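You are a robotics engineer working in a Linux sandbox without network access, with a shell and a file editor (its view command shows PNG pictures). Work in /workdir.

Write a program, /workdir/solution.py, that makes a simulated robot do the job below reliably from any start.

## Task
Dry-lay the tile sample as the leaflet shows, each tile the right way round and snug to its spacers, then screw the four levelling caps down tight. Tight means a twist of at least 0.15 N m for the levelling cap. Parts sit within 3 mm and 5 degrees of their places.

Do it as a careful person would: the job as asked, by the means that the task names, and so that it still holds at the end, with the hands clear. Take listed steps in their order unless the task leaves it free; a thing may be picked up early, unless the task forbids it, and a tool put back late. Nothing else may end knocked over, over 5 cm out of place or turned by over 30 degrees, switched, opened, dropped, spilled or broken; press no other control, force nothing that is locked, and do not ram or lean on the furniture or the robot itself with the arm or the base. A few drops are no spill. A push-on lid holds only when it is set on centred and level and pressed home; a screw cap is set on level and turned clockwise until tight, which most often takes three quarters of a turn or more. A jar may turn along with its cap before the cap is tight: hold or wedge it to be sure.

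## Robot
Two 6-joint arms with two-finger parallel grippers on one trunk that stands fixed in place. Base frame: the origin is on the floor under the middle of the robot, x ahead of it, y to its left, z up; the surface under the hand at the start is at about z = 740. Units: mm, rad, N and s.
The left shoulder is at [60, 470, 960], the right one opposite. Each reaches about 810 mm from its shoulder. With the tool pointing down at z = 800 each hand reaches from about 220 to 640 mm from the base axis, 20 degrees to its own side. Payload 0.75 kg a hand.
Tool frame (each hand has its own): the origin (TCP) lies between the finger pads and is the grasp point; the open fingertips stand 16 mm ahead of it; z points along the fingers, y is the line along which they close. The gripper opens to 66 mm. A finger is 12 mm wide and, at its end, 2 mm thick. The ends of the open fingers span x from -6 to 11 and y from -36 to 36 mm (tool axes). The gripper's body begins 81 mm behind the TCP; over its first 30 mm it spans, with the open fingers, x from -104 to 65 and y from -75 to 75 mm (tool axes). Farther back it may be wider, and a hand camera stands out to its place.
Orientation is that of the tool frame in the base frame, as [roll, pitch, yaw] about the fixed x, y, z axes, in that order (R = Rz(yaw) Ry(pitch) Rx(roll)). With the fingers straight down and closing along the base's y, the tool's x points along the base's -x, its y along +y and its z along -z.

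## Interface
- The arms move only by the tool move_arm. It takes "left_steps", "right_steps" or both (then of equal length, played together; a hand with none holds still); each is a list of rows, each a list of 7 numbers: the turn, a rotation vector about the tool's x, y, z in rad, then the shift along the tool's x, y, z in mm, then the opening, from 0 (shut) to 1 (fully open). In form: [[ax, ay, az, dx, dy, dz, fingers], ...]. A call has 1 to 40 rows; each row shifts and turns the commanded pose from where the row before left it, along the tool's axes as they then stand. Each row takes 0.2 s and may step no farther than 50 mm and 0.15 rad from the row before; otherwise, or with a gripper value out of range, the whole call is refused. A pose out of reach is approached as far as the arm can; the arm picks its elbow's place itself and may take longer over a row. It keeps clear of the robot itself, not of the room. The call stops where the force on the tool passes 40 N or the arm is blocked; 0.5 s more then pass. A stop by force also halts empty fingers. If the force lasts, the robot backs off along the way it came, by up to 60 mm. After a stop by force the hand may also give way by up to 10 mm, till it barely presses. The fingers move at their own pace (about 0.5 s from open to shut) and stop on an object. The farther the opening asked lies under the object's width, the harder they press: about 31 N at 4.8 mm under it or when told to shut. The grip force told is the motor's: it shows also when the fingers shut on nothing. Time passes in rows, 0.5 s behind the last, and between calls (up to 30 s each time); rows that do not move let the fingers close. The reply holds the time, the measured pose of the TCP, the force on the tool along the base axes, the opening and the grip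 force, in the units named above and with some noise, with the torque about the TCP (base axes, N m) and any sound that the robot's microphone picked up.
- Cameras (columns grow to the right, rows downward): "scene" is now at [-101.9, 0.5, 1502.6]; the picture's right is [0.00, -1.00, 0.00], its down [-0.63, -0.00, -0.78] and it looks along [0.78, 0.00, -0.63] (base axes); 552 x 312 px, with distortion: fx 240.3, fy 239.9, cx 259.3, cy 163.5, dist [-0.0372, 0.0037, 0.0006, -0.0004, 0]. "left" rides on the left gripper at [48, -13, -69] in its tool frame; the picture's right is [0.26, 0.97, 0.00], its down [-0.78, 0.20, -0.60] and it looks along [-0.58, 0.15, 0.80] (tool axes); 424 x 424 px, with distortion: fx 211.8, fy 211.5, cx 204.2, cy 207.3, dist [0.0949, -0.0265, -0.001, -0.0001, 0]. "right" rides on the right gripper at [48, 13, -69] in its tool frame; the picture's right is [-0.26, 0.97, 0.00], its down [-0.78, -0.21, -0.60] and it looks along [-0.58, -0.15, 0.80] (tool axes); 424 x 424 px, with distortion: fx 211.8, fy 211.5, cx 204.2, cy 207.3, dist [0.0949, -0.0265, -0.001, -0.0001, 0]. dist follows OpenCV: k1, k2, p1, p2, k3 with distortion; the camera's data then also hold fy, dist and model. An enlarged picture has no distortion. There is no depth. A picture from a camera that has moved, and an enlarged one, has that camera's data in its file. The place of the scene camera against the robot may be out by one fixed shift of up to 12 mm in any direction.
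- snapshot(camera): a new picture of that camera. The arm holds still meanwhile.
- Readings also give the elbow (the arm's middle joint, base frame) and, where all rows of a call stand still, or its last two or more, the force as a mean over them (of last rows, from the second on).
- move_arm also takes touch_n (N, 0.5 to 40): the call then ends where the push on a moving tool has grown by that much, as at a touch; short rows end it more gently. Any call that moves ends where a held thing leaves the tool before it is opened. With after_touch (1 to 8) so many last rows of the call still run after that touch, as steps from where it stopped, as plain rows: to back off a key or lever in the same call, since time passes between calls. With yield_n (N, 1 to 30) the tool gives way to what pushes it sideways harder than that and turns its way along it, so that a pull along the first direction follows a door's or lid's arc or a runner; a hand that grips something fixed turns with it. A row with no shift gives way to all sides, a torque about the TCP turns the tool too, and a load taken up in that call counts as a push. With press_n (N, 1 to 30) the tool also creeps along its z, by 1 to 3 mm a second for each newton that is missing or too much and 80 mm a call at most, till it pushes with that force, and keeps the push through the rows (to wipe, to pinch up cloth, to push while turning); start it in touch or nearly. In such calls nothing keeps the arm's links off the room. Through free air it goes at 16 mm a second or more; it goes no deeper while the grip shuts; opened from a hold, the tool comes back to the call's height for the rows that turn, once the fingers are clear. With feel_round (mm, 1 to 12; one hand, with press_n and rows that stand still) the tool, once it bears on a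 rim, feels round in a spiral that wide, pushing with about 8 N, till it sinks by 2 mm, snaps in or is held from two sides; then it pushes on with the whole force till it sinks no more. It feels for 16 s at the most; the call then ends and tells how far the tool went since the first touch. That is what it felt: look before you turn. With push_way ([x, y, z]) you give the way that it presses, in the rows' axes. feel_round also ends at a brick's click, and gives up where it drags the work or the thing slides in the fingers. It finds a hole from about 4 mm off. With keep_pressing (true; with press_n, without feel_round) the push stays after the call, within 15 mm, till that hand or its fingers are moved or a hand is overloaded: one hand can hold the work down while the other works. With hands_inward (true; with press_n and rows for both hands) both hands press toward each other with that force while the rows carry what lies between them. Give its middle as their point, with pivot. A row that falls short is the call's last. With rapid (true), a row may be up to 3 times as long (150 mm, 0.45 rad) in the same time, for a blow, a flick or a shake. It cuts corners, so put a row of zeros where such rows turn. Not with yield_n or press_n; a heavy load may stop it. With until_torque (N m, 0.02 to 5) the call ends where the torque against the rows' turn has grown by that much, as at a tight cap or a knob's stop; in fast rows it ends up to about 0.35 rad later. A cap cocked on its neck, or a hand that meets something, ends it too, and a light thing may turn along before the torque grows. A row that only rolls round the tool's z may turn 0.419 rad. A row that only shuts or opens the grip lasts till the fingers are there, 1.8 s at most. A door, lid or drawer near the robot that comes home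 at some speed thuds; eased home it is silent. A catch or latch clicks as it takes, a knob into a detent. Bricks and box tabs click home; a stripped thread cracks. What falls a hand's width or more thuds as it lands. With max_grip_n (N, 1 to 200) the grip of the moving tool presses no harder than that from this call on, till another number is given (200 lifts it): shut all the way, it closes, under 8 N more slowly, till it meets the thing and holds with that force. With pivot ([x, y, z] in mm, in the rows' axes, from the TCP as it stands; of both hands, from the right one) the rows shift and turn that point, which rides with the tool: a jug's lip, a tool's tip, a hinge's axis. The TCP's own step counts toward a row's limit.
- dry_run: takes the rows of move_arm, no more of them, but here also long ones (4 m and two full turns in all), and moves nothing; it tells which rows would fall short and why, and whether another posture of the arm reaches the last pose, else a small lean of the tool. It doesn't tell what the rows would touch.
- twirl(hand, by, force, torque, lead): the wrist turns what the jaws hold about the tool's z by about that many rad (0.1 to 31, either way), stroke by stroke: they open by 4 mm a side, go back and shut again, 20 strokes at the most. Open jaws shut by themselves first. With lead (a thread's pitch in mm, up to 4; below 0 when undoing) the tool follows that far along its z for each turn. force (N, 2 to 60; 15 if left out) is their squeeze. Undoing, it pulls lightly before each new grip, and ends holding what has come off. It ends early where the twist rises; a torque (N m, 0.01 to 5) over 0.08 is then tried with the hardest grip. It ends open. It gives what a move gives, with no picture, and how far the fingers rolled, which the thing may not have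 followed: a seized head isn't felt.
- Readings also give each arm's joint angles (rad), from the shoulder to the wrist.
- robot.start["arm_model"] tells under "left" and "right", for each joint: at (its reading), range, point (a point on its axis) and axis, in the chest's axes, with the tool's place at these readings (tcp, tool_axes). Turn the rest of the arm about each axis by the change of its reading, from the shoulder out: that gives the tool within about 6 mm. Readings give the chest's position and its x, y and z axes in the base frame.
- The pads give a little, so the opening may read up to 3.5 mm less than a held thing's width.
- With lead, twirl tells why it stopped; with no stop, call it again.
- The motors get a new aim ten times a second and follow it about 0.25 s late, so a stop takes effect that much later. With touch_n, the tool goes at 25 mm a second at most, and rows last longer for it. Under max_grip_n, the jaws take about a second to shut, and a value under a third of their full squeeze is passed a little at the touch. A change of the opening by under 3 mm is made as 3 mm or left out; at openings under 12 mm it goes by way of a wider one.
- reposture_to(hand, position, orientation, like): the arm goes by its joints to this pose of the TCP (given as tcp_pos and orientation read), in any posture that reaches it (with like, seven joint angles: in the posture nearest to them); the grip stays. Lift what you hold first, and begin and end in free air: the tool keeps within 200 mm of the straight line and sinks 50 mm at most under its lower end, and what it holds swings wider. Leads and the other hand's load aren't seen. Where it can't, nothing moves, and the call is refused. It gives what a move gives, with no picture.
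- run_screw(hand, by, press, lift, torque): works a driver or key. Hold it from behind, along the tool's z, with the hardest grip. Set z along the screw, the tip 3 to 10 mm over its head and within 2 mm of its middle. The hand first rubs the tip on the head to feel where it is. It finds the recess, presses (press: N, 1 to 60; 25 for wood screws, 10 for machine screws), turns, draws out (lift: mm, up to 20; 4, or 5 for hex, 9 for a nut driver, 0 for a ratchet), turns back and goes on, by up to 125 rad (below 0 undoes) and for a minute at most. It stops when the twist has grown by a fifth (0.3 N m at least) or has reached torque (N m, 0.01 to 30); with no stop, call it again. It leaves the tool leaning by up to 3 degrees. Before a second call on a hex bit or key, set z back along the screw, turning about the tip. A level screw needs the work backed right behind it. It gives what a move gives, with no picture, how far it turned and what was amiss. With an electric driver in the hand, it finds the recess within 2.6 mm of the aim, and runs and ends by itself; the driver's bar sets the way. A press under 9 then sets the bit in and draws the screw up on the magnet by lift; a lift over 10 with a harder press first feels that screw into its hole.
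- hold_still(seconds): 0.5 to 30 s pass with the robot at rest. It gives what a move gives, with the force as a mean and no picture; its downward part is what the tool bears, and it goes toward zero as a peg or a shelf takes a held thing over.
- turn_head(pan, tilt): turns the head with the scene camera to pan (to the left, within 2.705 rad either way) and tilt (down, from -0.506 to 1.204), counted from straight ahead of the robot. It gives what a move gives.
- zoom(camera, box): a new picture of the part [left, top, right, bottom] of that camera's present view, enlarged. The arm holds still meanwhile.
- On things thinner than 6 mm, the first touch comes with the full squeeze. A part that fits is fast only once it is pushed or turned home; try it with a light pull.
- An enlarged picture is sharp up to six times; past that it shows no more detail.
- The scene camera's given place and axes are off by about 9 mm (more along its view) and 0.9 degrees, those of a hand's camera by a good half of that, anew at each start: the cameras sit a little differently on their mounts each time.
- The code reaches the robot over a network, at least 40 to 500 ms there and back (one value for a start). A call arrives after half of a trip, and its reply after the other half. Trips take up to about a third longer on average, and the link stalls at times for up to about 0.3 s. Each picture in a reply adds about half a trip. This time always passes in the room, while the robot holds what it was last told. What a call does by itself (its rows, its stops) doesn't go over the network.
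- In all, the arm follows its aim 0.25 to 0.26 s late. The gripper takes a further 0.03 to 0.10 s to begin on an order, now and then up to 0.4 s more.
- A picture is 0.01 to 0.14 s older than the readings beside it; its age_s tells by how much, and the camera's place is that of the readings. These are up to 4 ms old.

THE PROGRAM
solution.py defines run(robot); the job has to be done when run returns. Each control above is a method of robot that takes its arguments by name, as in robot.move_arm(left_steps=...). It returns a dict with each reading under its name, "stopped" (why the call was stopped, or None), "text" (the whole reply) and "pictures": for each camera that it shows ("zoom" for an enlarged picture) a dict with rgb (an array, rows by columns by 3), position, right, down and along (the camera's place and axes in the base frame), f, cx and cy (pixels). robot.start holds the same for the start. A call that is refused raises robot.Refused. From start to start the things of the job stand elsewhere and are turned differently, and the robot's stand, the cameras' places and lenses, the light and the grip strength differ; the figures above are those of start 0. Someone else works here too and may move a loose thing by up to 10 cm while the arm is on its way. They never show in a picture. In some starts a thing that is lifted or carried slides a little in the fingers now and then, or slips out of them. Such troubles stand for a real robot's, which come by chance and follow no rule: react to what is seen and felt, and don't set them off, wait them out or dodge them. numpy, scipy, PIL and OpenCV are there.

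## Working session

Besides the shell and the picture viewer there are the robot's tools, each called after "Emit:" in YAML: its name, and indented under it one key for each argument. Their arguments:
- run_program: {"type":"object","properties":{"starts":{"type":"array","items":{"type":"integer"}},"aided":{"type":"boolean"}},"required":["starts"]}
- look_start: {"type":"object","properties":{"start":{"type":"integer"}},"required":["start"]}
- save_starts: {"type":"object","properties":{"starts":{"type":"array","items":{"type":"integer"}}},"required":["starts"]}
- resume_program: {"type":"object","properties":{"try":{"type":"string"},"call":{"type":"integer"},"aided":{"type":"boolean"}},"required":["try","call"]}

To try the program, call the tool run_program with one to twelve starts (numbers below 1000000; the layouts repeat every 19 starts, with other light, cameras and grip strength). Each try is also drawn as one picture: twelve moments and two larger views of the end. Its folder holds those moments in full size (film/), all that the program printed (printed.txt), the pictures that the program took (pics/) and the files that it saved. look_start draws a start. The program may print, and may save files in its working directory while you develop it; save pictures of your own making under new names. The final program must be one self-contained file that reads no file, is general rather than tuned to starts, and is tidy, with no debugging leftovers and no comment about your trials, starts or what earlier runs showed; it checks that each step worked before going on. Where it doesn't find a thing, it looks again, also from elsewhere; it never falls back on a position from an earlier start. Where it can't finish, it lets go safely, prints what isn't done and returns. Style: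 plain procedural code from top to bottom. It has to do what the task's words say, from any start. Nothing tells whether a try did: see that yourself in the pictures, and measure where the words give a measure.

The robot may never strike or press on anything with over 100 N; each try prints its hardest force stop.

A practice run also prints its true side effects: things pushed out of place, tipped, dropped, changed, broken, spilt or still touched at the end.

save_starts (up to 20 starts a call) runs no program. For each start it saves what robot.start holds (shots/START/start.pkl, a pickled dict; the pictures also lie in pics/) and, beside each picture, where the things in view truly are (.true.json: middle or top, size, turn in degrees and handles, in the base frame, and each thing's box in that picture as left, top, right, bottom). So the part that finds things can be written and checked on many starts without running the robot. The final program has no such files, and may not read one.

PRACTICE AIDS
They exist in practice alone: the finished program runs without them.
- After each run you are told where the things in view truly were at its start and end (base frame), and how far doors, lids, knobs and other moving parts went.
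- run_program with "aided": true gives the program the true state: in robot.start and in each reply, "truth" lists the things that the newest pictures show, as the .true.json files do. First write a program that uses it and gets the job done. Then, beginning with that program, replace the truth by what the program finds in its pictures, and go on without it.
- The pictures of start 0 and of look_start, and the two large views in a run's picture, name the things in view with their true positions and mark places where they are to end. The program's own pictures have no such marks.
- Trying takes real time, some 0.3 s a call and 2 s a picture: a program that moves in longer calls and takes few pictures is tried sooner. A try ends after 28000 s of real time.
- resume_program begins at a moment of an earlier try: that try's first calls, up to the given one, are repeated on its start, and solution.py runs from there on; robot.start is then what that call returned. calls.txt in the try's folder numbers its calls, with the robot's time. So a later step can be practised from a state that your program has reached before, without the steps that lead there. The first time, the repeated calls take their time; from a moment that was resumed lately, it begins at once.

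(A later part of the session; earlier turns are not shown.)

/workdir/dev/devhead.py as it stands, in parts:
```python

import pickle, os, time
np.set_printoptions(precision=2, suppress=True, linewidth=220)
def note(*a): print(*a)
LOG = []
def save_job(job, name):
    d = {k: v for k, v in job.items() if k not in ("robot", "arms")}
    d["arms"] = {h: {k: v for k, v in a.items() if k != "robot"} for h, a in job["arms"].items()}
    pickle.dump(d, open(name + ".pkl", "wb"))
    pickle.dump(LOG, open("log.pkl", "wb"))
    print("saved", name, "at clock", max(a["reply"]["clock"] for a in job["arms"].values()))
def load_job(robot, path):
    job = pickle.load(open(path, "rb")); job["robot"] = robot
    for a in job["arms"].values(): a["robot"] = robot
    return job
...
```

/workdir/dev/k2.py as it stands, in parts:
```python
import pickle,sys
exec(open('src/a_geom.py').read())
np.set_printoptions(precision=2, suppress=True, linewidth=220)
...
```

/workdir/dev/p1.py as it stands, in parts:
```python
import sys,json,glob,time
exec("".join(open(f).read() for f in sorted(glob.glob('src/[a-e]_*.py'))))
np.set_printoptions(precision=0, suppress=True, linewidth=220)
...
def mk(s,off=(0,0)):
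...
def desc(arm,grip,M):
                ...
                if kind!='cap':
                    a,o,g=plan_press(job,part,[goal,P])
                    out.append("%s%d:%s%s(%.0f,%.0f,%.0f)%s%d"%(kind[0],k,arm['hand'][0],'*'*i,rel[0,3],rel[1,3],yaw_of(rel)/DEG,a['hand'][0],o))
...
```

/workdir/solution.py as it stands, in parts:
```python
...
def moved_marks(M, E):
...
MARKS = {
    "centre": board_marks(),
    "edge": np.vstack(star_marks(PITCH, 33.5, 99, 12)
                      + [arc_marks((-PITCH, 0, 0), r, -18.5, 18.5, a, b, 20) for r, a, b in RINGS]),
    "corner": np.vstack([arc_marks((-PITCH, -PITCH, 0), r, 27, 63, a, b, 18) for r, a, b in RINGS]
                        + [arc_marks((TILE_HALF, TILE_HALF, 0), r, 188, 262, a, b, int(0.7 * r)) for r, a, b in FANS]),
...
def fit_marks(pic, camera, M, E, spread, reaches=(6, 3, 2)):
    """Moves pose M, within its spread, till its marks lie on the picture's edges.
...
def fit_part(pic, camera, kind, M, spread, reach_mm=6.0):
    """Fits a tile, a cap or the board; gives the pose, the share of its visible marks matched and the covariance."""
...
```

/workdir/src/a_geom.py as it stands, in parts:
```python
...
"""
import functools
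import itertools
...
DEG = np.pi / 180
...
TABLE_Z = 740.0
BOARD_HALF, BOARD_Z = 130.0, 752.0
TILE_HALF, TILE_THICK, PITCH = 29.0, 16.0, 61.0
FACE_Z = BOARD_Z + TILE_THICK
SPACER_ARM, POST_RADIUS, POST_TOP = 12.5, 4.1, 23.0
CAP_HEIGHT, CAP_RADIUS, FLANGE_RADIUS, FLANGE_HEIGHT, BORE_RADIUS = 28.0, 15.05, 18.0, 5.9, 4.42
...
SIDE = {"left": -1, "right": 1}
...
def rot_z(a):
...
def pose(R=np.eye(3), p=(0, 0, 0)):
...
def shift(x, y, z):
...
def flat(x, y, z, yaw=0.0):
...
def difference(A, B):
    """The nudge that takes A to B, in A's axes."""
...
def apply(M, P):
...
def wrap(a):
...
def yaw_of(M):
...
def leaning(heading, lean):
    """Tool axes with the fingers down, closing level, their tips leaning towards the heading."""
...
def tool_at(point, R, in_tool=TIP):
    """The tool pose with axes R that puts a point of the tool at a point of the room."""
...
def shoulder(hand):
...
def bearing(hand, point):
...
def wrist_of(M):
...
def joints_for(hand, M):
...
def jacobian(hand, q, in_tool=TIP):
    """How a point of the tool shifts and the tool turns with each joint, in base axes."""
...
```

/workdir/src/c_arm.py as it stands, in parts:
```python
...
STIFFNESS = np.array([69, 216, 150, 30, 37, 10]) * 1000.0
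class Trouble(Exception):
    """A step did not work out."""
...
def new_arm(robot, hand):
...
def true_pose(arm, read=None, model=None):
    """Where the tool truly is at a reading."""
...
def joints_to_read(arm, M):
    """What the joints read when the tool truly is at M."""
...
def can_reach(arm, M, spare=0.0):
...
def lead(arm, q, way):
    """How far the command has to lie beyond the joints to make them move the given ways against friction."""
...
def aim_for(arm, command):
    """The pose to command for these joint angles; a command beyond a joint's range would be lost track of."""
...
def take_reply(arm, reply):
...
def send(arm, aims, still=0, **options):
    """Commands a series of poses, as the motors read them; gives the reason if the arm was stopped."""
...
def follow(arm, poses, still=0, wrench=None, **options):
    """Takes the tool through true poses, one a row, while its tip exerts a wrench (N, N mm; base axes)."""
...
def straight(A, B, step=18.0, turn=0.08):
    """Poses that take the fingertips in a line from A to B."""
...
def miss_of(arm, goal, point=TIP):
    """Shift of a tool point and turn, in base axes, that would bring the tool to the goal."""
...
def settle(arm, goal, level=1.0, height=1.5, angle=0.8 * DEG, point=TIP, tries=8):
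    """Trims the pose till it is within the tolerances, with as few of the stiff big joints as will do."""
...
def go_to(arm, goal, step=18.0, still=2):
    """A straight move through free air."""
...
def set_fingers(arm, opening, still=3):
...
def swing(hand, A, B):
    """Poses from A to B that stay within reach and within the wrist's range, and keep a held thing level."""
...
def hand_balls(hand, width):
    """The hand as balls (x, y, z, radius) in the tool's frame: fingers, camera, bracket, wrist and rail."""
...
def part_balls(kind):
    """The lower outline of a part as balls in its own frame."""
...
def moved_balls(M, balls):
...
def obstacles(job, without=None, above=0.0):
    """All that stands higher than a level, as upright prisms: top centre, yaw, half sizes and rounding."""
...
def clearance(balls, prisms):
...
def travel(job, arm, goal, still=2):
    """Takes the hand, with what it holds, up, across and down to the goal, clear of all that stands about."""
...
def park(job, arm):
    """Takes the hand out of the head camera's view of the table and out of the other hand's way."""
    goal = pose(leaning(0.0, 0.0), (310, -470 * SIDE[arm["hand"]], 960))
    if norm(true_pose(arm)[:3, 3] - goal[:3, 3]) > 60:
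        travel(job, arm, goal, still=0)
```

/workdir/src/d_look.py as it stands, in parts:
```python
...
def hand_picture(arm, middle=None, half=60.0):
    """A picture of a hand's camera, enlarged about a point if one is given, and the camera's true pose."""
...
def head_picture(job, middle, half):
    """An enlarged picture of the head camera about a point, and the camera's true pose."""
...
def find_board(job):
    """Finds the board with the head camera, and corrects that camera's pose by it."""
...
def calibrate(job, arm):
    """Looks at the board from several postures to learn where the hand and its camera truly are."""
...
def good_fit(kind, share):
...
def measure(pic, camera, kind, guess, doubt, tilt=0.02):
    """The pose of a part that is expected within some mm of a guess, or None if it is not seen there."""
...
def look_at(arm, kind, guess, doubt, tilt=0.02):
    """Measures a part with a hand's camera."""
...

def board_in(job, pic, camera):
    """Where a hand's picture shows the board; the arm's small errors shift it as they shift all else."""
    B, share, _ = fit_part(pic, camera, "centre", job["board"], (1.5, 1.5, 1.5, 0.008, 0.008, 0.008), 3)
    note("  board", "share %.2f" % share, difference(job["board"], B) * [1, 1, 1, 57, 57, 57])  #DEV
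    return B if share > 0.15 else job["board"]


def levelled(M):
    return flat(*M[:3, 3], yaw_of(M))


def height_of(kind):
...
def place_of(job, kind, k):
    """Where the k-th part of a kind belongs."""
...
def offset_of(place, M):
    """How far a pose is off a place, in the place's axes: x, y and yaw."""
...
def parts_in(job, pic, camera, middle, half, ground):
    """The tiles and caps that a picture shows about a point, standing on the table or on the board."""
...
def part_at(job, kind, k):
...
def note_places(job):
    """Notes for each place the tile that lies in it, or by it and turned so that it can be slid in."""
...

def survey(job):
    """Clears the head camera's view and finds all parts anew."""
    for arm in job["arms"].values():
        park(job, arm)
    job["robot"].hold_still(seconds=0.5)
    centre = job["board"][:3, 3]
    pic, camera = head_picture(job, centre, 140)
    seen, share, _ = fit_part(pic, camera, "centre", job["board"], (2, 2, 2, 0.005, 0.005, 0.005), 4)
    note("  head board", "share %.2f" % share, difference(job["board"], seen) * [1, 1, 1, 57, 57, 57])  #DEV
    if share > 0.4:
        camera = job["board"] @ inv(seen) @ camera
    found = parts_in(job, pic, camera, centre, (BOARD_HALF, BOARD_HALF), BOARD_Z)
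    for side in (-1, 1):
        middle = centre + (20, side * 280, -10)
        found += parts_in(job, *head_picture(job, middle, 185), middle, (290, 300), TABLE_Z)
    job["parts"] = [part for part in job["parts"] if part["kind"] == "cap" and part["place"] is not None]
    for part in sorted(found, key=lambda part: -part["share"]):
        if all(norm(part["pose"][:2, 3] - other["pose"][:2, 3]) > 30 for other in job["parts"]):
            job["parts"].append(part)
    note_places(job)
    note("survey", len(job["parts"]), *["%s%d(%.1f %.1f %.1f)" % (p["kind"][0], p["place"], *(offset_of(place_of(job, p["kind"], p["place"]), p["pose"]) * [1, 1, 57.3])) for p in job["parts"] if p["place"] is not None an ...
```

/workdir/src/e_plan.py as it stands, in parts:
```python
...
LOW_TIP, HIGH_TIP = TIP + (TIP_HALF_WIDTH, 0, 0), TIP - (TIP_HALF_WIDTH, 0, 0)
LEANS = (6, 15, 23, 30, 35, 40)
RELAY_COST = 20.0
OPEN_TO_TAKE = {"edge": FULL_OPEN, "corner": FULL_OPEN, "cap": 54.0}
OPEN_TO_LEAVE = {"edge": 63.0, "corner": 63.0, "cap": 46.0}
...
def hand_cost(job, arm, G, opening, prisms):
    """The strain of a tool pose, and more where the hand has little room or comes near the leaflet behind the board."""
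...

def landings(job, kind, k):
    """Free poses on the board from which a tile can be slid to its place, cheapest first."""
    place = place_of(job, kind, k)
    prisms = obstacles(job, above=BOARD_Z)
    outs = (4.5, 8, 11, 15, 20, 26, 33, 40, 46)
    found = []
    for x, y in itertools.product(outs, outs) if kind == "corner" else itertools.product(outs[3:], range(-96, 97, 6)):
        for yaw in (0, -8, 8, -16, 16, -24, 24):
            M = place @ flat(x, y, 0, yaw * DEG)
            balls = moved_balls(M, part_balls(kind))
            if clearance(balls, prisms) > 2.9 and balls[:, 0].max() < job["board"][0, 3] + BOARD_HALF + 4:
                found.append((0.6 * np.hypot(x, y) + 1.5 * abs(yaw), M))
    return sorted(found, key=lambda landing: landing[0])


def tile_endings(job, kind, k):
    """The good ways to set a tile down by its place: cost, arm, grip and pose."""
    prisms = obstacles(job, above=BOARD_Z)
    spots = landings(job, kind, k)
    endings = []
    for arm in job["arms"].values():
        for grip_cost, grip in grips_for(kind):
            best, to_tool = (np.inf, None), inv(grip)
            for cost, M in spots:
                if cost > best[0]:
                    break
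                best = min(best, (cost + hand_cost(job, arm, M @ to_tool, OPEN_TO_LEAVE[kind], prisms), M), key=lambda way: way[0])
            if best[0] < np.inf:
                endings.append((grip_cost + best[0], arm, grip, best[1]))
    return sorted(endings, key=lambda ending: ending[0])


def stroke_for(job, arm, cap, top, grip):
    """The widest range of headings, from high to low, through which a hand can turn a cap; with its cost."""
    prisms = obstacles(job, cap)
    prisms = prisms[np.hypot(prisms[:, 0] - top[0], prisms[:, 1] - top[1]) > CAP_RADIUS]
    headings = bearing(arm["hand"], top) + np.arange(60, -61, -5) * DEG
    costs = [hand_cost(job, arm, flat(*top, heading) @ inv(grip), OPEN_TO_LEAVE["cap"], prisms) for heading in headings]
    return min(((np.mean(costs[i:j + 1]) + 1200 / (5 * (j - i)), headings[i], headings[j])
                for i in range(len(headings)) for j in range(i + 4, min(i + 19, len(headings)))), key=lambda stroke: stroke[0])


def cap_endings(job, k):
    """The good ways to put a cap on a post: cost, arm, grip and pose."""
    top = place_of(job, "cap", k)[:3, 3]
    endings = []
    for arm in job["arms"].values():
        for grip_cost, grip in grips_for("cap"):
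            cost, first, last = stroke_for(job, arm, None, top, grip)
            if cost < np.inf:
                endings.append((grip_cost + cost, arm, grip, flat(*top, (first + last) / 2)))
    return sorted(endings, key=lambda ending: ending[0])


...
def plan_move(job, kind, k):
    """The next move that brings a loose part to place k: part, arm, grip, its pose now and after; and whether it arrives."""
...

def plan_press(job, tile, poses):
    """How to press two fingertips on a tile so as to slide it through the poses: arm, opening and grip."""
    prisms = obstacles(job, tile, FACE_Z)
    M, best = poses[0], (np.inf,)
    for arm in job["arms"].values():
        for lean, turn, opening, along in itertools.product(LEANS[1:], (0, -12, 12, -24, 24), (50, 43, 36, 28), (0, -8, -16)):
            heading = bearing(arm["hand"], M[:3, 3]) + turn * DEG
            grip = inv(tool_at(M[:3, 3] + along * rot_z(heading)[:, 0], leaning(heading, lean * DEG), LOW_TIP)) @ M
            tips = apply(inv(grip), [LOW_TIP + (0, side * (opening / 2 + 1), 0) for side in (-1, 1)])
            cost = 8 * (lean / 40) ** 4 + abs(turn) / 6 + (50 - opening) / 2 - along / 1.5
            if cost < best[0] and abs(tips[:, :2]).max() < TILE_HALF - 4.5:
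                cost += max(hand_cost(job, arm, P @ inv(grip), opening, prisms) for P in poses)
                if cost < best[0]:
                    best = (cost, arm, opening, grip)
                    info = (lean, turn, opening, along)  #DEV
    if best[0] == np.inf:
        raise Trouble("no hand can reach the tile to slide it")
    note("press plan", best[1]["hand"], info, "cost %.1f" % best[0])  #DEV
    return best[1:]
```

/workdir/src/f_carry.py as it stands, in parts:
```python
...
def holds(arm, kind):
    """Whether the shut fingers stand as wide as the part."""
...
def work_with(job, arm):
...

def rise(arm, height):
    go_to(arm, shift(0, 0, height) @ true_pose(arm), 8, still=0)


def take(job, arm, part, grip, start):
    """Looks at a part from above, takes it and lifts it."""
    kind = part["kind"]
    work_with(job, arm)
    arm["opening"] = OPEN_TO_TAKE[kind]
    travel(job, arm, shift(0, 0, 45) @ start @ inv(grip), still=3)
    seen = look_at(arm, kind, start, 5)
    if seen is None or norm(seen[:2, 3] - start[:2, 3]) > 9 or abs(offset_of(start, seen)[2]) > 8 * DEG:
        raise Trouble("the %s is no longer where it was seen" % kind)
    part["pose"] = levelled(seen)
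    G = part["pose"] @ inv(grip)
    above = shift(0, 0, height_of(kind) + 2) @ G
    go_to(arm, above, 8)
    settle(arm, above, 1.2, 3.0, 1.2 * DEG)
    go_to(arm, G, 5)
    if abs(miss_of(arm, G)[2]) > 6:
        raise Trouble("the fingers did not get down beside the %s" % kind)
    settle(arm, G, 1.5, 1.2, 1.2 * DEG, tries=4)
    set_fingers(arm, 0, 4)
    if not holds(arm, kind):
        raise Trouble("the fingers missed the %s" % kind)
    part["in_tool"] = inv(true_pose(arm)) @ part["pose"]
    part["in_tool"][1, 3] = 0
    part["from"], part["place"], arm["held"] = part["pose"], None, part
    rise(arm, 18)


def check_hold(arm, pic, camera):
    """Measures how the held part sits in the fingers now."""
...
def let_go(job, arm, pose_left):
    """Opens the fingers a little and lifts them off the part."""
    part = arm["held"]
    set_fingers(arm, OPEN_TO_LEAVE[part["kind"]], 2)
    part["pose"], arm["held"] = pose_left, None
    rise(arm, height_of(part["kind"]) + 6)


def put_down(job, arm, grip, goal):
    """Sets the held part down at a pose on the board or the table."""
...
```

```bash
cd /workdir && cp -r src src_v1 && python3 - <<'EOF'
import re
def sub(path, old, new, count=1):
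    s=open(path).read()
    assert s.count(old)>=1, (path, old)
    open(path,'w').write(s.replace(old,new,count))

# ---- arm
sub('src/c_arm.py','''    if norm(true_pose(arm)[:3, 3] - goal[:3, 3]) > 60:
        travel(job, arm, goal, still=0)
''','''    if norm(true_pose(arm)[:3, 3] - goal[:3, 3]) > 60:
        travel(job, arm, goal, still=0)
        aim = arm["aim"]
        note("  park lag", (joints_for(arm["hand"], aim) - joints_for(arm["hand"], arm["read"])) / DEG)  #DEV
        take_reply(arm, job["robot"].reposture_to(
            hand=arm["hand"], position=aim[:3, 3].tolist(), like=arm["reply"][arm["hand"] + "_joint angles"],
            orientation=Rotation.from_matrix(aim[:3, :3]).as_euler("xyz").tolist()))
        arm["way"] = np.zeros(6)
''')

# ---- look
s=open('src/d_look.py').read()
a=s.index('def board_in'); b=s.index('def levelled')
s=s[:a]+'''def board_in(job, pic, camera, without=None):
    """Where a hand's picture shows the board; the arm's small errors shift it as they shift all else."""
    laid = [moved_marks(inv(job["board"]) @ part["pose"], MARKS[part["kind"]]) for part in job["parts"]
            if part["kind"] != "cap" and part is not without and (part["kind"], part["place"]) in job["passed"]]
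    B, hit, cov = fit_marks(pic, camera, job["board"], np.vstack([MARKS["centre"]] + laid),
                            (1.5, 1.5, 1.5, 0.008, 0.008, 0.008), (7, 4, 2.5, 2))
    note("  board", hit.sum(), difference(job["board"], B) * [1, 1, 1, 57, 57, 57], np.sqrt(np.diag(cov))[:3])  #DEV
    return B


'''+s[b:]
a=s.index('def survey')
s=s[:a]+'''def caps_on_posts(job, pic, camera):
    """The caps that a picture shows on the posts, each at its height."""
    caps = []
    for k in range(4):
        fits = [fit_part(pic, camera, "cap", shift(0, 0, height) @ place_of(job, "cap", k), (0.3, 0.3, 4, 0, 0, 0), 3)[:2]
                for height in (0, THREAD_START / 2, THREAD_START, POST_TOP)]
        M, share = max(fits, key=lambda fit: fit[1])
        if share > 0.25: note("  post", k, "share %.2f height %.2f" % (share, cap_gap(M)))  #DEV
        if good_fit("cap", share):
            caps.append({"kind": "cap", "pose": M, "share": 1 + share, "place": k})
    return caps


def cap_gap(M):
    """How high a cap's foot is over the tiles."""
    return M[2, 3] - CAP_HEIGHT - FACE_Z


def survey(job):
    """Clears the head camera's view and finds all parts anew."""
    for arm in job["arms"].values():
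        park(job, arm)
    job["robot"].hold_still(seconds=0.5)
    centre = job["board"][:3, 3]
    pic, camera = head_picture(job, centre, 140)
    seen, share, _ = fit_part(pic, camera, "centre", job["board"], (2, 2, 2, 0.005, 0.005, 0.005), 4)
    note("  head board", "share %.2f" % share, difference(job["board"], seen) * [1, 1, 1, 57, 57, 57])  #DEV
    if share > 0.4:
        camera = job["board"] @ inv(seen) @ camera
    found = caps_on_posts(job, pic, camera) + parts_in(job, pic, camera, centre, (BOARD_HALF, BOARD_HALF), BOARD_Z)
    for side in (-1, 1):
        middle = centre + (20, side * 280, -10)
        found += parts_in(job, *head_picture(job, middle, 185), middle, (290, 300), TABLE_Z)
    job["parts"] = []
    for part in sorted(found, key=lambda part: -part["share"]):
        if all(norm(part["pose"][:2, 3] - other["pose"][:2, 3]) > (30 if "cap" in (part["kind"], other["kind"]) else 45)
               for other in job["parts"]):
            job["parts"].append(part)
    note_places(job)
    note("survey", "".join(sorted(p["kind"][:2] if p["kind"] != "edge" else "E" for p in job["parts"])).replace("ca", "K").replace("co", "C"), "min share %.2f" % min(p["share"] for p in job["parts"] if p["kind"] != "cap"), *["%s%d(%.1f %.1f %.1f)" % (p["kind"][0], p["place"], *(offset_of(place_of(job, p["kind"], p["place"]), p["pose"]) * [1, 1, 57.3])) for p in sorted(job["parts"], key=lambda p: (p["kind"] != "edge", p["place"] or 0)) if p["place"] is not None and p["kind"] != "cap"])  #DEV
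'''
open('src/d_look.py','w').write(s)
sub('src/a_geom.py','SPACER_ARM, POST_RADIUS, POST_TOP = 12.5, 4.1, 23.0','SPACER_ARM, POST_RADIUS, POST_TOP, THREAD_START, THREAD_PITCH = 12.5, 4.1, 23.0, 9.0, 3.0')

# ---- plan
s=open('src/e_plan.py').read()
a=s.index('def landings'); b=s.index('def tile_endings')
s=s[:a]+'''def landings(job, kind, k):
    """Free poses on the board from which a tile can be slid to its place, cheapest first."""
    place = place_of(job, kind, k)
    prisms = obstacles(job, above=BOARD_Z)
    if kind == "corner":
        outs = (4.5, 8, 11, 15, 20, 26, 33, 40, 46)
        offsets = [(x, y, yaw, 0.6 * np.hypot(x, y) + 1.5 * abs(yaw))
                   for x, y, yaw in itertools.product(outs, outs, (0, -8, 8, -16, 16, -24, 24))]
    else:
        offsets = [(x, side * y, -side * yaw, 0.5 * np.hypot(x, y) + SWING_COST * (yaw - 6)) for x, y, yaw, side in itertools.product(
            (11, 13, 15, 18, 21, 26, 33, 40, 46), range(9, 100, 6), (6, 11, 16, 21), (-1, 1))]
    found = []
    for x, y, yaw, cost in offsets:
        M = place @ flat(x, y, 0, yaw * DEG)
        balls = moved_balls(M, part_balls(kind))
        if clearance(balls, prisms) > 2.9 and balls[:, 0].max() < job["board"][0, 3] + BOARD_HALF + 4:
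            found.append((cost, M))
    return sorted(found, key=lambda landing: landing[0])


'''+s[b:]
s=s.replace('RELAY_COST = 20.0','RELAY_COST, SWING_COST = 20.0, 1.0')
a=s.index('def plan_press')
s=s[:a]+'''def press_cost(job, arm, G, opening, prisms):
    """Like the hand's cost; but a nearly stretched arm also controls its pressing badly."""
    stretch = norm(wrist_of(G) - arm["model"][12:15] - shoulder(arm["hand"]))
    return hand_cost(job, arm, G, opening, prisms) + max(0, stretch - 550) / 3


def plan_press(job, tile, path):
    """How to press two fingertips on a tile so as to slide it along as much of a path as can be: arm, opening, grip."""
    prisms = obstacles(job, tile, FACE_Z)
    M, choices = path[0], []
    for arm, lean, turn, opening, along in itertools.product(
            job["arms"].values(), (23, 30, 35, 40, 45, 48), (0, -12, 12, -24, 24), (50, 43, 36, 28), (0, -8, -16)):
        heading = bearing(arm["hand"], M[:3, 3]) + turn * DEG
        grip = inv(tool_at(M[:3, 3] + along * rot_z(heading)[:, 0], leaning(heading, lean * DEG), LOW_TIP)) @ M
        tips = apply(inv(grip), [LOW_TIP + (0, side * (opening / 2 + 1), 0) for side in (-1, 1)])
        if abs(tips[:, :2]).max() < TILE_HALF - 4.5:
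            choices.append((((lean - 32) / 8) ** 2 + abs(turn) / 6 + (50 - opening) / 2 - along / 1.2, arm, opening, grip))
            choices[-1] += ((lean, turn, opening, along),)  #DEV
    best = (np.inf,)
    for cost, arm, opening, grip, *info in sorted(choices, key=lambda choice: choice[0]):
        worst = 0
        for done, P in enumerate(path):
            worst = max(worst, press_cost(job, arm, P @ inv(grip), opening, prisms))
            if cost + worst >= best[0]:
                break
            left = len(path) - 1 - done
            total = cost + worst + (15 + 30 * left / len(path)) * (left > 0)
            if done >= min(2, len(path) - 1) and total < best[0]:
                best = (total, arm, opening, grip)
                chosen = info, left  #DEV
    if best[0] == np.inf:
        raise Trouble("no hand can reach the tile to slide it")
    note("press plan", best[1]["hand"], chosen, "cost %.1f" % best[0])  #DEV
    return best[1:]
'''
open('src/e_plan.py','w').write(s)

# ---- carry
sub('src/f_carry.py','''def rise(arm, height):
    go_to(arm, shift(0, 0, height) @ true_pose(arm), 8, still=0)
''','''def rise(arm, height):
    """Lifts the hand straight up, by at least about that much."""
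    goal = shift(0, 0, height) @ true_pose(arm)
    go_to(arm, goal, 8, still=1)
    if miss_of(arm, goal)[2] > 4:
        settle(arm, goal, 8, 4, 4 * DEG, tries=3)
''')
sub('src/f_carry.py','rise(arm, height_of(part["kind"]) + 6)','rise(arm, height_of(part["kind"]) + 10)')
EOF
cat > src/g_slide.py <<'EOF'


# ---------------------------------------------------------------- sliding a tile home

PRESS_N, DRAG_N, FRICTION_RADIUS = 15.0, 6.3, 34.0
SPACER_TIP_X = 10.0 - TILE_HALF
ENTRY_TILT = 6 * DEG


def exert(arm, G, wrench, still=1):
    """Commands a true pose in which the fingertips exert a wrench."""
    q = joints_to_read(arm, G)
    torques = jacobian(arm["hand"], q, LOW_TIP).T @ wrench
    if send(arm, [aim_for(arm, q + lead(arm, q, arm["way"]) + torques / STIFFNESS)], still):
        raise Trouble("the %s arm was stopped: %s" % (arm["hand"], arm["reply"]["stopped"]))


def set_ways(arm, G, onward):
    """Notes which way each joint has to turn from pose G onward."""
    dq = joints_to_read(arm, onward) - joints_to_read(arm, G)
    arm["way"] = np.where(abs(dq) > 0.04 * DEG, np.sign(dq), arm["way"])


def drag(arm, hold, goal, step=2.0):
    """Drags the pressed tile towards a pose till it is there or stuck.

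    Away from its shoulder the arm is stiff and is led by position; across that it is soft and is led by force.
    """
    to_tool = inv(hold["grip"])
    now = true_pose(arm) @ hold["grip"]
    origin, yaw = now[:2, 3].copy(), yaw_of(now)
    length, turn = norm(goal[:2, 3] - origin), wrap(yaw_of(goal) - yaw)
    along = (goal[:2, 3] - origin) / length
    across = np.array([-along[1], along[0]])
    stiff, soft = rot_z(bearing(arm["hand"], origin))[:2, :2].T
    J = jacobian(arm["hand"], joints_for(arm["hand"], arm["read"]), LOW_TIP)[:3]
    spring = inv(J / STIFFNESS @ J.T)[:2, :2]
    ahead = stuck = 0
    for _ in range(int(2 * length / step) + 14):
        done = (now[:2, 3] - origin) @ along
        if done > length - 0.8 or stuck > 9:
            break
        ahead = min(max(ahead, done) + step, done + 4, length)
        xy = origin + along * ahead
        turn_due = np.clip(wrap(yaw + turn * min(1, 1.4 * ahead / length) - yaw_of(now)), -2.5 * DEG, 2.5 * DEG)
        way = np.r_[along + across * np.clip((xy - now[:2, 3]) @ across / 6, -0.6, 0.6), FRICTION_RADIUS * turn_due / 2.5]
        force = hold["friction"] * way / norm(way)
        target = flat(*xy, hold["z"], yaw_of(now) + 0.5 * turn_due)
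        set_ways(arm, target @ to_tool, flat(*(xy + 2 * along), hold["z"], yaw_of(now) + turn_due) @ to_tool)
        hold["wrench"] = np.r_[force[:2] + hold["pull"] * stiff, -PRESS_N, 0, 0, FRICTION_RADIUS * force[2]]
        exert(arm, target @ to_tool, hold["wrench"])
        before, now = now, true_pose(arm) @ hold["grip"]
        miss = xy - now[:2, 3]
        hold["pull"] = np.clip(hold["pull"] + np.clip(0.6 * (stiff @ spring @ stiff) * (miss @ stiff), -3, 3), -14, 18)
        hold["friction"] = np.clip(hold["friction"] + np.clip(0.16 * (miss @ soft), -1, 1) * np.clip(2 * along @ soft, -1, 1), 4, 12)
        stuck = stuck + 1 if norm(now[:2, 3] - before[:2, 3]) < 0.3 else 0
        if TRACE: B = rot_z(bearing(arm["hand"], now[:3, 3])).T; note("     at", offset_of(hold["place"], now) * [1, 1, 57.3], "pull %.1f fr %.1f" % (hold["pull"], hold["friction"]), "F", B @ arm["reply"][arm["hand"] + "_force"], "M %.0f" % hold["wrench"][5])  #DEV
    if stuck:
        hold["pull"] *= 0.5
    hold["friction"] = min(hold["friction"], DRAG_N + 1)


def snugness(offset):
    """Under 1 where a tile is as snug as it should be."""
    return max(norm(offset[:2]) / 1.2, abs(offset[2]) / (1.6 * DEG))


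def edge_goal(offset):
    """Where to drag an edge tile next. It gets between its two spacer tips a little turned, one front corner first."""
    x, y, yaw = offset
    side = -np.sign(yaw) if abs(yaw) > 2 * DEG else np.sign(y) or 1
    first, second = apply(flat(x, y, 0, yaw), [(-TILE_HALF, way * side * TILE_HALF, 0) for way in (-1, 1)])
    depth, gap = SPACER_TIP_X - first[0], side * first[1] + TILE_HALF
    lead_of_first = (second[0] - first[0]) * (1 - gap / (2 * TILE_HALF))
    if depth > 1.5 and -2.5 < gap < 25:
        if gap < 2 or SPACER_TIP_X - second[0] > 1.5:
            return np.array([-3.0, -side * min(1.5, abs(yaw) / DEG), 0])
        deeper = min(lead_of_first + 1.5, 8) - depth
        return np.array([x - deeper, y - side * (gap + 2.5), -side * max(min(abs(yaw), 10 * DEG), ENTRY_TILT)])
    if depth > -2 and not 3 < gap < 50:
        return np.array([x + depth + 5, y, yaw])
    if gap > 56 or gap < -25:
        return np.array([max(17 + TILE_HALF * np.sin(abs(yaw)), min(x, 24)), np.sign(y) * (45 if gap > 0 else 15), yaw])
    if abs(yaw) < 3.5 * DEG:
        return np.array([x + 12 if x < 20 else 16, side * 10, -side * ENTRY_TILT])
    if not 3 < gap < 22 or depth < -9:
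        return np.array([13 + TILE_HALF * np.sin(ENTRY_TILT), side * 11, -side * ENTRY_TILT])
    return np.array([x + depth - 6, y - side * (gap - 7), -side * ENTRY_TILT])


def corner_goal(offset):
    """Where to drag a corner tile next. It has to come in clear of its neighbours, and square."""
    x, y, yaw = offset
    clear = 3 + TILE_HALF * abs(np.sin(yaw))
    if min(x, y) < clear - 4 and max(x, y) > 8:
        return np.array([max(x + 1, clear + 2), max(y + 1, clear + 2), 0])
    if max(x, y) > 16:
        return np.array([clear + 3, clear + 3, 0])
    if abs(yaw) > 1.4 * DEG:
        return np.array([x + 7, y + 7, 0]) if max(x, y) < 7 else np.array([2, 2, 0])
    left = np.maximum([x, y], 0.05)
    return np.r_[np.minimum([x, y], 0) - 2.5 * left / norm(left) - 0.6, 0]


def next_goal(kind, offset, farthest):
    step = (edge_goal if kind == "edge" else corner_goal)(offset) - offset
    return offset + step * min(1, farthest / norm(step[:2]))


def path_home(kind, offset):
    """The offsets that a tile is expected to pass on its way in."""
    path = [offset]
    while len(path) < 24 and snugness(path[-1]) >= 1:
        x, y, yaw = next_goal(kind, path[-1], 7)
        path.append(np.array([max(x, 0), y if kind == "edge" and x > 6 else max(y, 0) if kind == "corner" else 0, yaw]))
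    return path


def slide_home(job, tile):
    """Presses two fingertips on a tile that lies by its place and slides it in, looking after each stretch."""
    kind, home = tile["kind"], place_of(job, tile["kind"], tile["place"])
    path = [home @ flat(x, y, 0, yaw) for x, y, yaw in path_home(kind, offset_of(home, tile["pose"]))]
    arm, opening, grip = plan_press(job, tile, path)
    prisms = obstacles(job, tile, FACE_Z)
    work_with(job, arm)
    arm["opening"] = opening
    travel(job, arm, shift(0, 0, 14) @ tile["pose"] @ inv(grip), still=3)
    seen = look_at(arm, kind, tile["pose"], 5)
    if seen is None or norm(seen[:2, 3] - tile["pose"][:2, 3]) > 7 or abs(offset_of(tile["pose"], seen)[2]) > 6 * DEG:
        raise Trouble("the tile does not lie as expected")
    tile["pose"] = levelled(seen)
    G = tile["pose"] @ inv(grip)
    settle(arm, shift(0, 0, 8) @ G, 1.5, 4.0, 1.0 * DEG, tries=4)
    follow(arm, straight(true_pose(arm), G, 3), 1, np.zeros(6))
    hold = {"pull": 0.0, "friction": DRAG_N, "z": seen[2, 3], "wrench": np.array([0, 0, -PRESS_N, 0, 0, 0])}
    exert(arm, true_pose(arm), hold["wrench"])
    for _ in range(14):
        pic, camera = hand_picture(arm)
        seen = measure(pic, camera, kind, tile["pose"], 4)
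        if seen is None:
            break
        tile["pose"] = flat(*seen[:2, 3], hold["z"], yaw_of(seen))
        place = board_in(job, pic, camera, tile) @ inv(job["board"]) @ home
        offset = offset_of(place, seen)
        hold["grip"] = inv(true_pose(arm)) @ tile["pose"]
        hold["place"] = place  #DEV
        tips = apply(inv(hold["grip"]), [LOW_TIP + (0, side * (opening / 2 + 1), 0) for side in (-1, 1)])
        x, y, yaw = next_goal(kind, offset, 14 if norm(offset[:2]) < 35 else 25)
        goal = flat(*apply(place, (x, y, 0))[:2], hold["z"], yaw_of(place) + yaw)
        G = goal @ inv(hold["grip"])
        room = clearance(moved_balls(G, hand_balls(arm["hand"], opening)), prisms)
        note("  slide", kind, tile["place"], offset * [1, 1, 57.3], "slip", difference(grip, hold["grip"])[[0, 1, 5]] * [1, 1, 57.3], "tips %.0f room %.0f" % (abs(tips[:, :2]).max(), room), "t %.0f" % arm["reply"]["clock"], np.array([x, y, yaw * 57.3]) if snugness(offset) >= 0.7 else "snug")  #DEV
        if snugness(offset) < 0.7 or abs(tips[:, :2]).max() > TILE_HALF - 2.5 or room < -1 or not can_reach(arm, G):
            break
        drag(arm, hold, goal)
        tile["pose"] = levelled(true_pose(arm) @ hold["grip"])
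    G = true_pose(arm)
    for share in (0.5, 0.0):
        exert(arm, G, share * hold["wrench"] * (0.6, 0.6, 1, 0, 0, 0), 0)
    rise(arm, 14)
EOF
cat > src/h_cap.py <<'EOF'


# ---------------------------------------------------------------- putting a cap on and screwing it down

TIGHT_NM, SEAT_PUSH = 0.36, np.array([0, 0, -3.0, 0, 0, 0])


def put_on_post(job, arm, grip, goal):
    """Lowers the held cap over a post till it rests on the thread, starts it there and lets go."""
    cap = arm["held"]
    travel(job, arm, shift(0, 0, POST_TOP + 8) @ goal @ inv(grip), still=3)
    for aside in ((0, 0), (0, 0), (1.5, 0), (-1.5, 0), (0, 1.5), (0, -1.5)):
        check_hold(arm, *hand_picture(arm, apply(true_pose(arm) @ cap["in_tool"], (0, 0, -CAP_HEIGHT / 2)), 45))
        seat = apply(board_in(job, *hand_picture(arm)) @ inv(job["board"]), goal[:3, 3]) + (*aside, 0)
        mouth = apply(cap["in_tool"], (0, 0, -CAP_HEIGHT))

        def tool_for(gap, turn=0.0):
            return flat(seat[0], seat[1], seat[2] + gap, yaw_of(goal) + turn) @ inv(cap["in_tool"])

        def gap_now():
            return apply(true_pose(arm), mouth)[2] + CAP_HEIGHT - seat[2]

        if not can_reach(arm, tool_for(THREAD_START)):
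            raise Trouble("the cap has turned too far in the fingers")
        settle(arm, tool_for(POST_TOP + 3.5), 0.6, 1.8, 1.0 * DEG, mouth)
        follow(arm, [tool_for(POST_TOP - down) for down in range(-2, 10, 2)], 2, np.zeros(6))
        note("  post gap %.1f" % gap_now(), apply(true_pose(arm), mouth)[:2] - seat[:2])  #DEV
        if gap_now() < POST_TOP - 4:
            follow(arm, [tool_for(gap) for gap in np.arange(POST_TOP - 10, THREAD_START - 4, -2)], 2, SEAT_PUSH)
            note("  post gap %.1f" % gap_now(), apply(true_pose(arm), mouth)[:2] - seat[:2])  #DEV
            if gap_now() < THREAD_START + 2.5:
                turns = [turn for turn in np.arange(-5, -31, -5) * DEG if can_reach(arm, tool_for(THREAD_START, turn))]
                follow(arm, [tool_for(THREAD_START - 2, turn) for turn in turns], 1, SEAT_PUSH)
                return let_go(job, arm, shift(0, 0, THREAD_START) @ goal)
        go_to(arm, tool_for(POST_TOP + 8), 5, still=3)
    raise Trouble("the cap did not go on to its post")


def twist_of(arm):
    """The torque with which the cap holds against a clockwise turn."""
    return arm["reply"][arm["hand"] + "_ft_torque"][2]


def screw_down(job, cap):
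    """Turns a cap that sits on its post clockwise, stroke by stroke, till it is tight on two grips in a row."""
    gap = max(0.0, cap_gap(cap["pose"]))
    _, arm, grip, _ = cap_endings(job, cap["place"], cap)[0]
    _, first, last = stroke_for(job, arm, cap, place_of(job, "cap", cap["place"])[:3, 3], grip)
    note("screw", cap["place"], arm["hand"], "gap %.1f stroke %.0f" % (gap, (first - last) / DEG), "lean %.0f" % (np.arccos(-grip[2, 2]) / DEG))  #DEV
    work_with(job, arm)
    arm["opening"] = OPEN_TO_LEAVE["cap"]
    start = flat(*cap["pose"][:3, 3], (first + last) / 2)
    travel(job, arm, shift(0, 0, 26) @ start @ inv(grip), still=3)
    seen = look_at(arm, "cap", start, 3, 0.005)
    if seen is None or norm(seen[:3, 3] - start[:3, 3]) > 6:
        raise Trouble("the cap does not sit on its post")
    seat = seen[:3, 3] - (0, 0, gap)
    to_go, turned, stops = gap / THREAD_PITCH * 2 * np.pi, 0.0, 0

    def tool_for(heading):
        return flat(*seat + (0, 0, max(0.0, gap - turned / (2 * np.pi) * THREAD_PITCH)), heading) @ inv(grip)

    heading = yaw_of(start)
    go_to(arm, tool_for(heading), 6)
    while stops < 2 and turned < to_go + 2 * np.pi:
        back = np.linspace(heading, first, 2 + int((first - heading) / (8 * DEG)))[1:]
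        follow(arm, [tool_for(h) for h in back], 1, np.zeros(6))
        settle(arm, tool_for(first), 2.2, 1.8, 2 * DEG, tries=3)
        set_fingers(arm, 0, 1)
        if not holds(arm, "cap"):
            raise Trouble("the fingers did not get hold of the cap")
        heading, twist = first, 0.0
        if turned + first - last < to_go - 150 * DEG:
            follow(arm, [tool_for(h) for h in np.linspace(first, last, 2 + int((first - last) / (8 * DEG)))[1:]], 1, SEAT_PUSH)
            heading, twist = last, twist_of(arm)
        while heading > last + 1.5 * DEG and twist < TIGHT_NM:
            heading -= (5 if twist < 0.17 else 2) * DEG
            follow(arm, [tool_for(heading)], 1, SEAT_PUSH)
            twist = twist_of(arm)
            if TRACE: note("      %.0f %.2f" % ((first - heading) / DEG, twist))  #DEV
        turned += first - heading
        stops = stops + 1 if twist >= TIGHT_NM and (stops == 0 or first - heading < 20 * DEG) else int(twist >= TIGHT_NM)
        note("  stroke %.0f turned %.0f twist %.2f width %.1f" % ((first - heading) / DEG, turned / DEG, twist, arm["width"]), miss_of(arm, tool_for(heading))[:3])  #DEV
        set_fingers(arm, OPEN_TO_LEAVE["cap"], 1)
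    rise(arm, CAP_HEIGHT)
    if stops < 2:
        raise Trouble("the cap did not get tight")
    job["tight"].add(cap["place"])
EOF
python3 - <<'EOF'
def sub(path, old, new, count=1):
    s=open(path).read()
    assert s.count(old)>=1, (path, old)
    open(path,'w').write(s.replace(old,new,count))
sub('/workdir/src/e_plan.py','def cap_endings(job, k):','def cap_endings(job, k, cap=None):')
sub('/workdir/src/e_plan.py','stroke_for(job, arm, None, top, grip)','stroke_for(job, arm, cap, top, grip)')
EOF
cat > src/z_main.py <<'EOF'


# ---------------------------------------------------------------- the job

KINDS = ("edge", "corner", "cap")
ATTEMPTS, LOOSEST = 10, 1.9


def places(job):
    """All places in the leaflet's order; of each kind the far ones first."""
    return [(kind, k) for kind in KINDS
            for k in sorted(range(4), key=lambda k: -round((place_of(job, kind, k)[0, 3] - job["board"][0, 3]) / 25))]


def is_done(job, kind, k):
    """Whether the last survey shows a place done; a tile that has passed once is judged more leniently."""
    part = part_at(job, kind, k)
    if part is None:
        return False
    if kind == "cap":
        return k in job["tight"] and cap_gap(part["pose"]) < 1.5
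    slack = LOOSEST if (kind, k) in job["passed"] else min(LOOSEST, 0.85 + 0.15 * job["attempts"][kind, k])
    return snugness(offset_of(place_of(job, kind, k), part["pose"])) < slack


def work_on(job, kind, k):
    part = part_at(job, kind, k)
    if part is None:
        part, arm, grip, start, goal, arrives = plan_move(job, kind, k)
        take(job, arm, part, grip, start)
        (put_on_post if arrives and kind == "cap" else put_down)(job, arm, grip, goal)
        if not arrives:
            return
        part["place"] = k
        save_job(job, "down_%s%d_%d" % (kind, k, job["attempts"][kind, k]))  #DEV
    (screw_down if kind == "cap" else slide_home)(job, part)


def free_hands(job):
    """After a mishap: puts back what is still held, opens the fingers and lifts them."""
    for arm in job["arms"].values():
        part = arm["held"]
        if part is not None and holds(arm, part["kind"]):
            rise(arm, 15)
            put_down(job, arm, part["grip"], part["from"])
        elif true_pose(arm)[2, 3] < FACE_Z + 100:
            arm["held"] = None
            set_fingers(arm, max(arm["opening"], arm["width"] + 8))
            rise(arm, 35)


def set_up(job):
    for arm in job["arms"].values():
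        follow(arm, swing(arm["hand"], arm["read"], pose(leaning(0.0, 0.0), (310, -470 * SIDE[arm["hand"]], 960))))
    find_board(job)
    survey(job)
    for arm in job["arms"].values():
        calibrate(job, arm)
        park(job, arm)


def lay_sample(job):
    while True:
        survey(job)
        save_job(job, "cycle%d" % sum(job["attempts"].values()))  #DEV
        job["passed"] = {place for place in places(job) if is_done(job, *place)}
        place = next((place for place in places(job) if place not in job["passed"]), None)
        if place is None or job["attempts"][place] >= ATTEMPTS or place[0] == STOP_AT:
            return
        job["attempts"][place] += 1
        note("WORK", place, job["attempts"][place])  #DEV
        try:
            work_on(job, *place)
        except Trouble as trouble:
            print("%s %d: %s" % (*place, trouble))
            free_hands(job)


def run(robot):
    job = {"robot": robot, "arms": {hand: new_arm(robot, hand) for hand in SIDE}, "parts": [],
           "attempts": collections.Counter(), "passed": set(), "tight": set()}
    set_up(job)
    lay_sample(job)
    print("passed", sorted(job["passed"]), dict(job["attempts"]))
EOF
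sed -i 's/^import functools/import collections\nimport functools/' src/a_geom.py
sed -i 's/    part\["from"\], part\["place"\], arm\["held"\] = part\["pose"\], None, part/    part["from"], part["grip"], part["place"], arm["held"] = part["pose"], grip, None, part/' src/f_carry.py
cat > build.sh <<'EOF'
#!/bin/bash
# build.sh [main.py] : dev build
cd /workdir; cat src/[a-z]_*.py dev/devhead.py $1 > solution.py; python3 -c "import ast;ast.parse(open('solution.py').read())"
EOF
cat >> dev/devhead.py <<'EOF'
TRACE, STOP_AT = False, None
EOF
cat runs/020_start0/calls.txt | sed -n '1,12p;60,70p'
```

```text
1 3.7 s move_arm
2 7.6 s move_arm
3 9.1 s turn_head
4 10.4 s hold_still
5 10.9 s snapshot
6 11.4 s zoom
7 12.1 s zoom
8 13.6 s hold_still
9 14.0 s zoom
10 14.9 s zoom
11 17.0 s zoom
12 24.8 s move_arm
60 159.5 s move_arm
61 161.0 s move_arm
62 165.9 s move_arm
63 166.2 s snapshot
64 168.5 s move_arm
65 170.0 s move_arm
66 170.3 s snapshot
67 171.8 s move_arm
68 173.0 s move_arm
69 174.3 s move_arm
70 175.6 s move_arm
```

```bash
cd /workdir && python3 - <<'EOF'
s=open('dev/p1.py').read()
s=s.replace("src/[a-e]_*.py","src/[a-h]_*.py")
s=s.replace("a,o,g=plan_press(job,part,[goal,P])","part['place']=k; path=path_home(kind,offset_of(P,goal)); note('path',*[p*[1,1,57.3] for p in path]); a,o,g=plan_press(job,part,[P@flat(x,y,0,w) for x,y,w in path])")
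open('dev/p1.py','w').write(s)
EOF
(python3 dev/p1.py 0 1 > /tmp/a.txt &  python3 dev/p1.py 1 2 > /tmp/b.txt; wait); cat /tmp/a.txt /tmp/b.txt | cut -c1-220 | grep -v "^        from\|plan cap"
```

```text
START 0 (540, 21)
     plan edge 0 cost 37.6 of 35.2 left arrives [435. 218.]
     path [15. 45. -6.] [15. 38. -6.] [15. 31. -6.] [16. 24. -6.] [16. 17. -6.] [12. 11. -6.] [ 8.  5. -6.] [ 7. -1. -6.] [ 0.  0. -2.] [0. 0. 0.]
     press plan left ([(45, -24, 36, 0)], 7) cost 56.9
     plan edge 1 cost 30.4 of 8.2 left arrives [672. 394.]
     path [26.  9. -6.] [19. 10. -6.] [13.  7. -6.] [ 7.  4. -6.] [ 6. -3. -6.] [ 0.  0. -2.]
     press plan left ([(30, -12, 50, 0)], 0) cost 3.4
     plan edge 3 cost 11.6 of 10.9 right arrives [ 546. -146.]
     path [11. -9.  6.] [ 9. -2.  6.] [6. 4. 6.] [0. 0. 2.] [0. 0. 0.]
     press plan right ([(30, 12, 50, 0)], 0) cost 3.1
     plan edge 2 cost 14.3 of 7.8 right arrives [ 408. -304.]
     path [21.  9. -6.] [14.  7. -6.] [ 8.  4. -6.] [ 7. -3. -6.] [ 0.  0. -2.] [0. 0. 0.]
     press plan left ([(30, 0, 50, 0)], 0) cost 1.2
     plan corner 0 cost 25.5 of 22.6 left arrives [401. 310.]
     path [ 8. 26.  0.] [ 7. 19.  0.] [ 7. 12.  0.] [3. 6. 0.] [0. 0. 0.]
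     press plan left ([(35, -12, 50, 0)], 0) cost 3.3
     plan corner 3 cost 45.7 of 27.9 right arrives [ 488. -306.]
     path [33.  4.  0.] [26.  5.  0.] [19.  5.  0.] [12.  6.  0.] [6. 3. 0.] [0. 0. 0.]
     press plan right ([(40, 12, 50, 0)], 0) cost 8.4
     plan corner 1 cost 10.0 of 9.7 left arrives [533. 260.]
     path [ 4. 15.  0.] [2. 8. 0.] [0. 2. 0.] [0. 0. 0.]
     press plan left ([(23, 0, 50, 0)], 0) cost 1.6
     plan corner 2 cost 9.7 of 9.7 right arrives [ 421. -198.]
     path [15.  4.  0.] [8. 2. 0.] [2. 0. 0.] [0. 0. 0.]
     press plan right ([(23, 0, 50, 0)], 0) cost 1.3
   e0:l(15,45,-6)l36 e1:l(26,9,-6)l50 e3:r(11,-9,6)r50 e2:r(21,9,-6)l50 c0:l(8,26,0)l50 c3:r(33,4,0)r50 c1:l(4,15,0)l50 c2:r(15,4,0)r50 K0:l 90 K3:r 70 K1:r 80 K2:l 90 t=19
START 1 (540, -79)
     plan edge 0 cost 20.8 of 18.9 right arrives [ 485. -297.]
     path [ 13. -21.   6.] [ 15. -14.   6.] [11. -9.  6.] [ 9. -2.  6.] [6. 4. 6.] [0. 0. 2.] [0. 0. 0.]
     press plan right ([(35, 0, 43, 0)], 0) cost 9.6
     plan edge 1 cost 21.1 of 18.6 left arrives [518. 334.]
     path [26.  9. -6.] [19. 10. -6.] [13.  7. -6.] [ 7.  4. -6.] [ 6. -3. -6.] [ 0.  0. -2.]
     press plan right ([(35, 0, 50, 0)], 0) cost 2.8
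     plan edge 3 cost 8.7 of 7.5 right arrives [ 423. -423.]
     path [11.  9. -6.] [ 9.  2. -6.] [ 6. -4. -6.] [ 0.  0. -2.] [0. 0. 0.]
     press plan right ([(23, 12, 50, 0)], 0) cost 4.5
     plan edge 2 cost 20.3 of 7.3 left arrives [418. 113.]
     path [26. -9.  6.] [ 19. -10.   6.] [13. -7.  6.] [ 7. -4.  6.] [6. 3. 6.] [0. 0. 2.]
     press plan right ([(23, 0, 50, 0)], 0) cost 1.5
     plan corner 0 cost 83.0 of 77.4 left arrives [394. 248.]
     path [ 11.  26. -16.] [13. 19. -7.] [11. 13. -2.] [ 6.  7. -1.] [ 2.  2. -0.] [0. 0. 0.]
     press plan left ([(48, -12, 50, 0)], 0) cost 20.8
     plan corner 3 cost 18.0 of 14.9 right arrives [ 529. -396.]
     path [15. 15.  0.] [10. 10.  0.] [5. 5. 0.] [0. 0. 0.]
     press plan right ([(35, 12, 50, 0)], 0) cost 3.9
     plan corner 1 cost 11.8 of 10.8 left arrives [531. 179.]
     path [ 4. 15.  0.] [2. 8. 0.] [0. 2. 0.] [0. 0. 0.]
     press plan left ([(30, 0, 50, 0)], 0) cost 0.3
     plan corner 2 cost 10.4 of 9.6 right arrives [ 372. -300.]
     path [ 4. 15.  0.] [2. 8. 0.] [0. 2. 0.] [0. 0. 0.]
     press plan right ([(23, 0, 50, 0)], 0) cost 2.7
   e0:r(13,-21,6)r43 e1:l(26,9,-6)r50 e3:r(11,9,-6)r50 e2:l(26,-9,6)r50 c0:l(11,26,-16)l50 c3:r(15,15,0)r50 c1:l(4,15,0)l50 c2:r(4,15,0)r50 K0:r 90 K3:r 90 K1:l 70 K2:r* 90 t=20
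```

```bash
cd /workdir && cat > dev/p2.py <<'EOF'
import sys; sys.argv=['x','0','0']
exec(open('dev/p1.py').read())
for s,k in ((0,0),(1,0),(7,0)):
    job=mk(s); kind='edge'; P=place_of(job,kind,k)
    for a in job['arms'].values(): a['model'][12:14]=(-8,0)
    _l=landings
    for yaw in (6,11,16,21):
        landings=lambda job,kind,k:[l for l in _l(job,kind,k) if abs(abs(offset_of(P,l[1])[2])/DEG-yaw)<1]
        cost,arm,grip,goal=tile_endings(job,kind,k)[0]
        off=offset_of(P,goal); print(s,yaw,"cost %.1f"%cost,arm['hand'],off*[1,1,57.3],desc(arm,grip,goal))
        path=path_home(kind,off); tile=dict(kind=kind,place=k,pose=goal)
        print("      ",*[p*[1,1,57.3] for p in path])
        plan_press(job,tile,[P@flat(x,y,0,w) for x,y,w in path])
    landings=_l
EOF
python3 dev/p2.py | cut -c1-200
```

```text
0 6 cost 47.8 left [11. 87. -6.] lean 30 head -6 wrist 573
       [11. 87. -6.] [18. 87. -6.] [18. 80. -6.] [19. 73. -6.] [19. 66. -6.] [19. 59. -6.] [20. 52. -6.] [19. 45. -6.] [18. 38. -6.] [18. 31. -6.] [17. 24. -6.] [17. 17. -6.] [12. 12. -6.] [ 8.  6. -6
     press plan left ([(40, 0, 50, 0)], 18) cost 42.9
0 11 cost 46.0 left [ 18.  45. -11.] lean 35 head -11 wrist 573
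       [ 18.  45. -11.] [ 18.  38. -10.] [17. 31. -9.] [17. 24. -8.] [16. 17. -7.] [13. 11. -7.] [ 8.  5. -6.] [ 7. -1. -6.] [ 0.  0. -2.] [0. 0. 0.]
     press plan left ([(48, -24, 36, 0)], 7) cost 59.0
0 16 cost 42.2 left [ 18.  39. -16.] lean 40 head -16 wrist 573
       [ 18.  39. -16.] [ 18.  32. -14.] [ 17.  25. -11.] [17. 18. -9.] [16. 11. -6.] [11.  7. -6.] [ 8.  0. -6.] [ 6.  0. -6.] [ 6.  0. -6.] [ 6.  0. -6.] [ 6.  0. -6.] [ 6.  0. -6.] [ 6.  0. -6.] [ 
     press plan left ([(45, -24, 28, -8)], 21) cost 72.7
0 21 cost 43.9 left [ 18.  33. -21.] lean 40 head -21 wrist 573
       [ 18.  33. -21.] [ 17.  26. -16.] [ 17.  19. -11.] [16. 12. -7.] [11.  7. -6.] [ 9.  1. -6.] [ 6.  0. -6.] [ 6.  0. -6.] [ 6.  0. -6.] [ 6.  0. -6.] [ 6.  0. -6.] [ 6.  0. -6.] [ 6.  0. -6.] [ Traceback (most recent call last):
  File "/workdir/dev/p2.py", line 13, in <module>
    plan_press(job,tile,[P@flat(x,y,0,w) for x,y,w in path])
    ~~~~~~~~~~^^^^^^^^^^^^^^^^^^^^^^^^^^^^^^^^^^^^^^^^^^^^^^
  File "<string>", line 1223, in plan_press
Trouble: no hand can reach the tile to slide it
```

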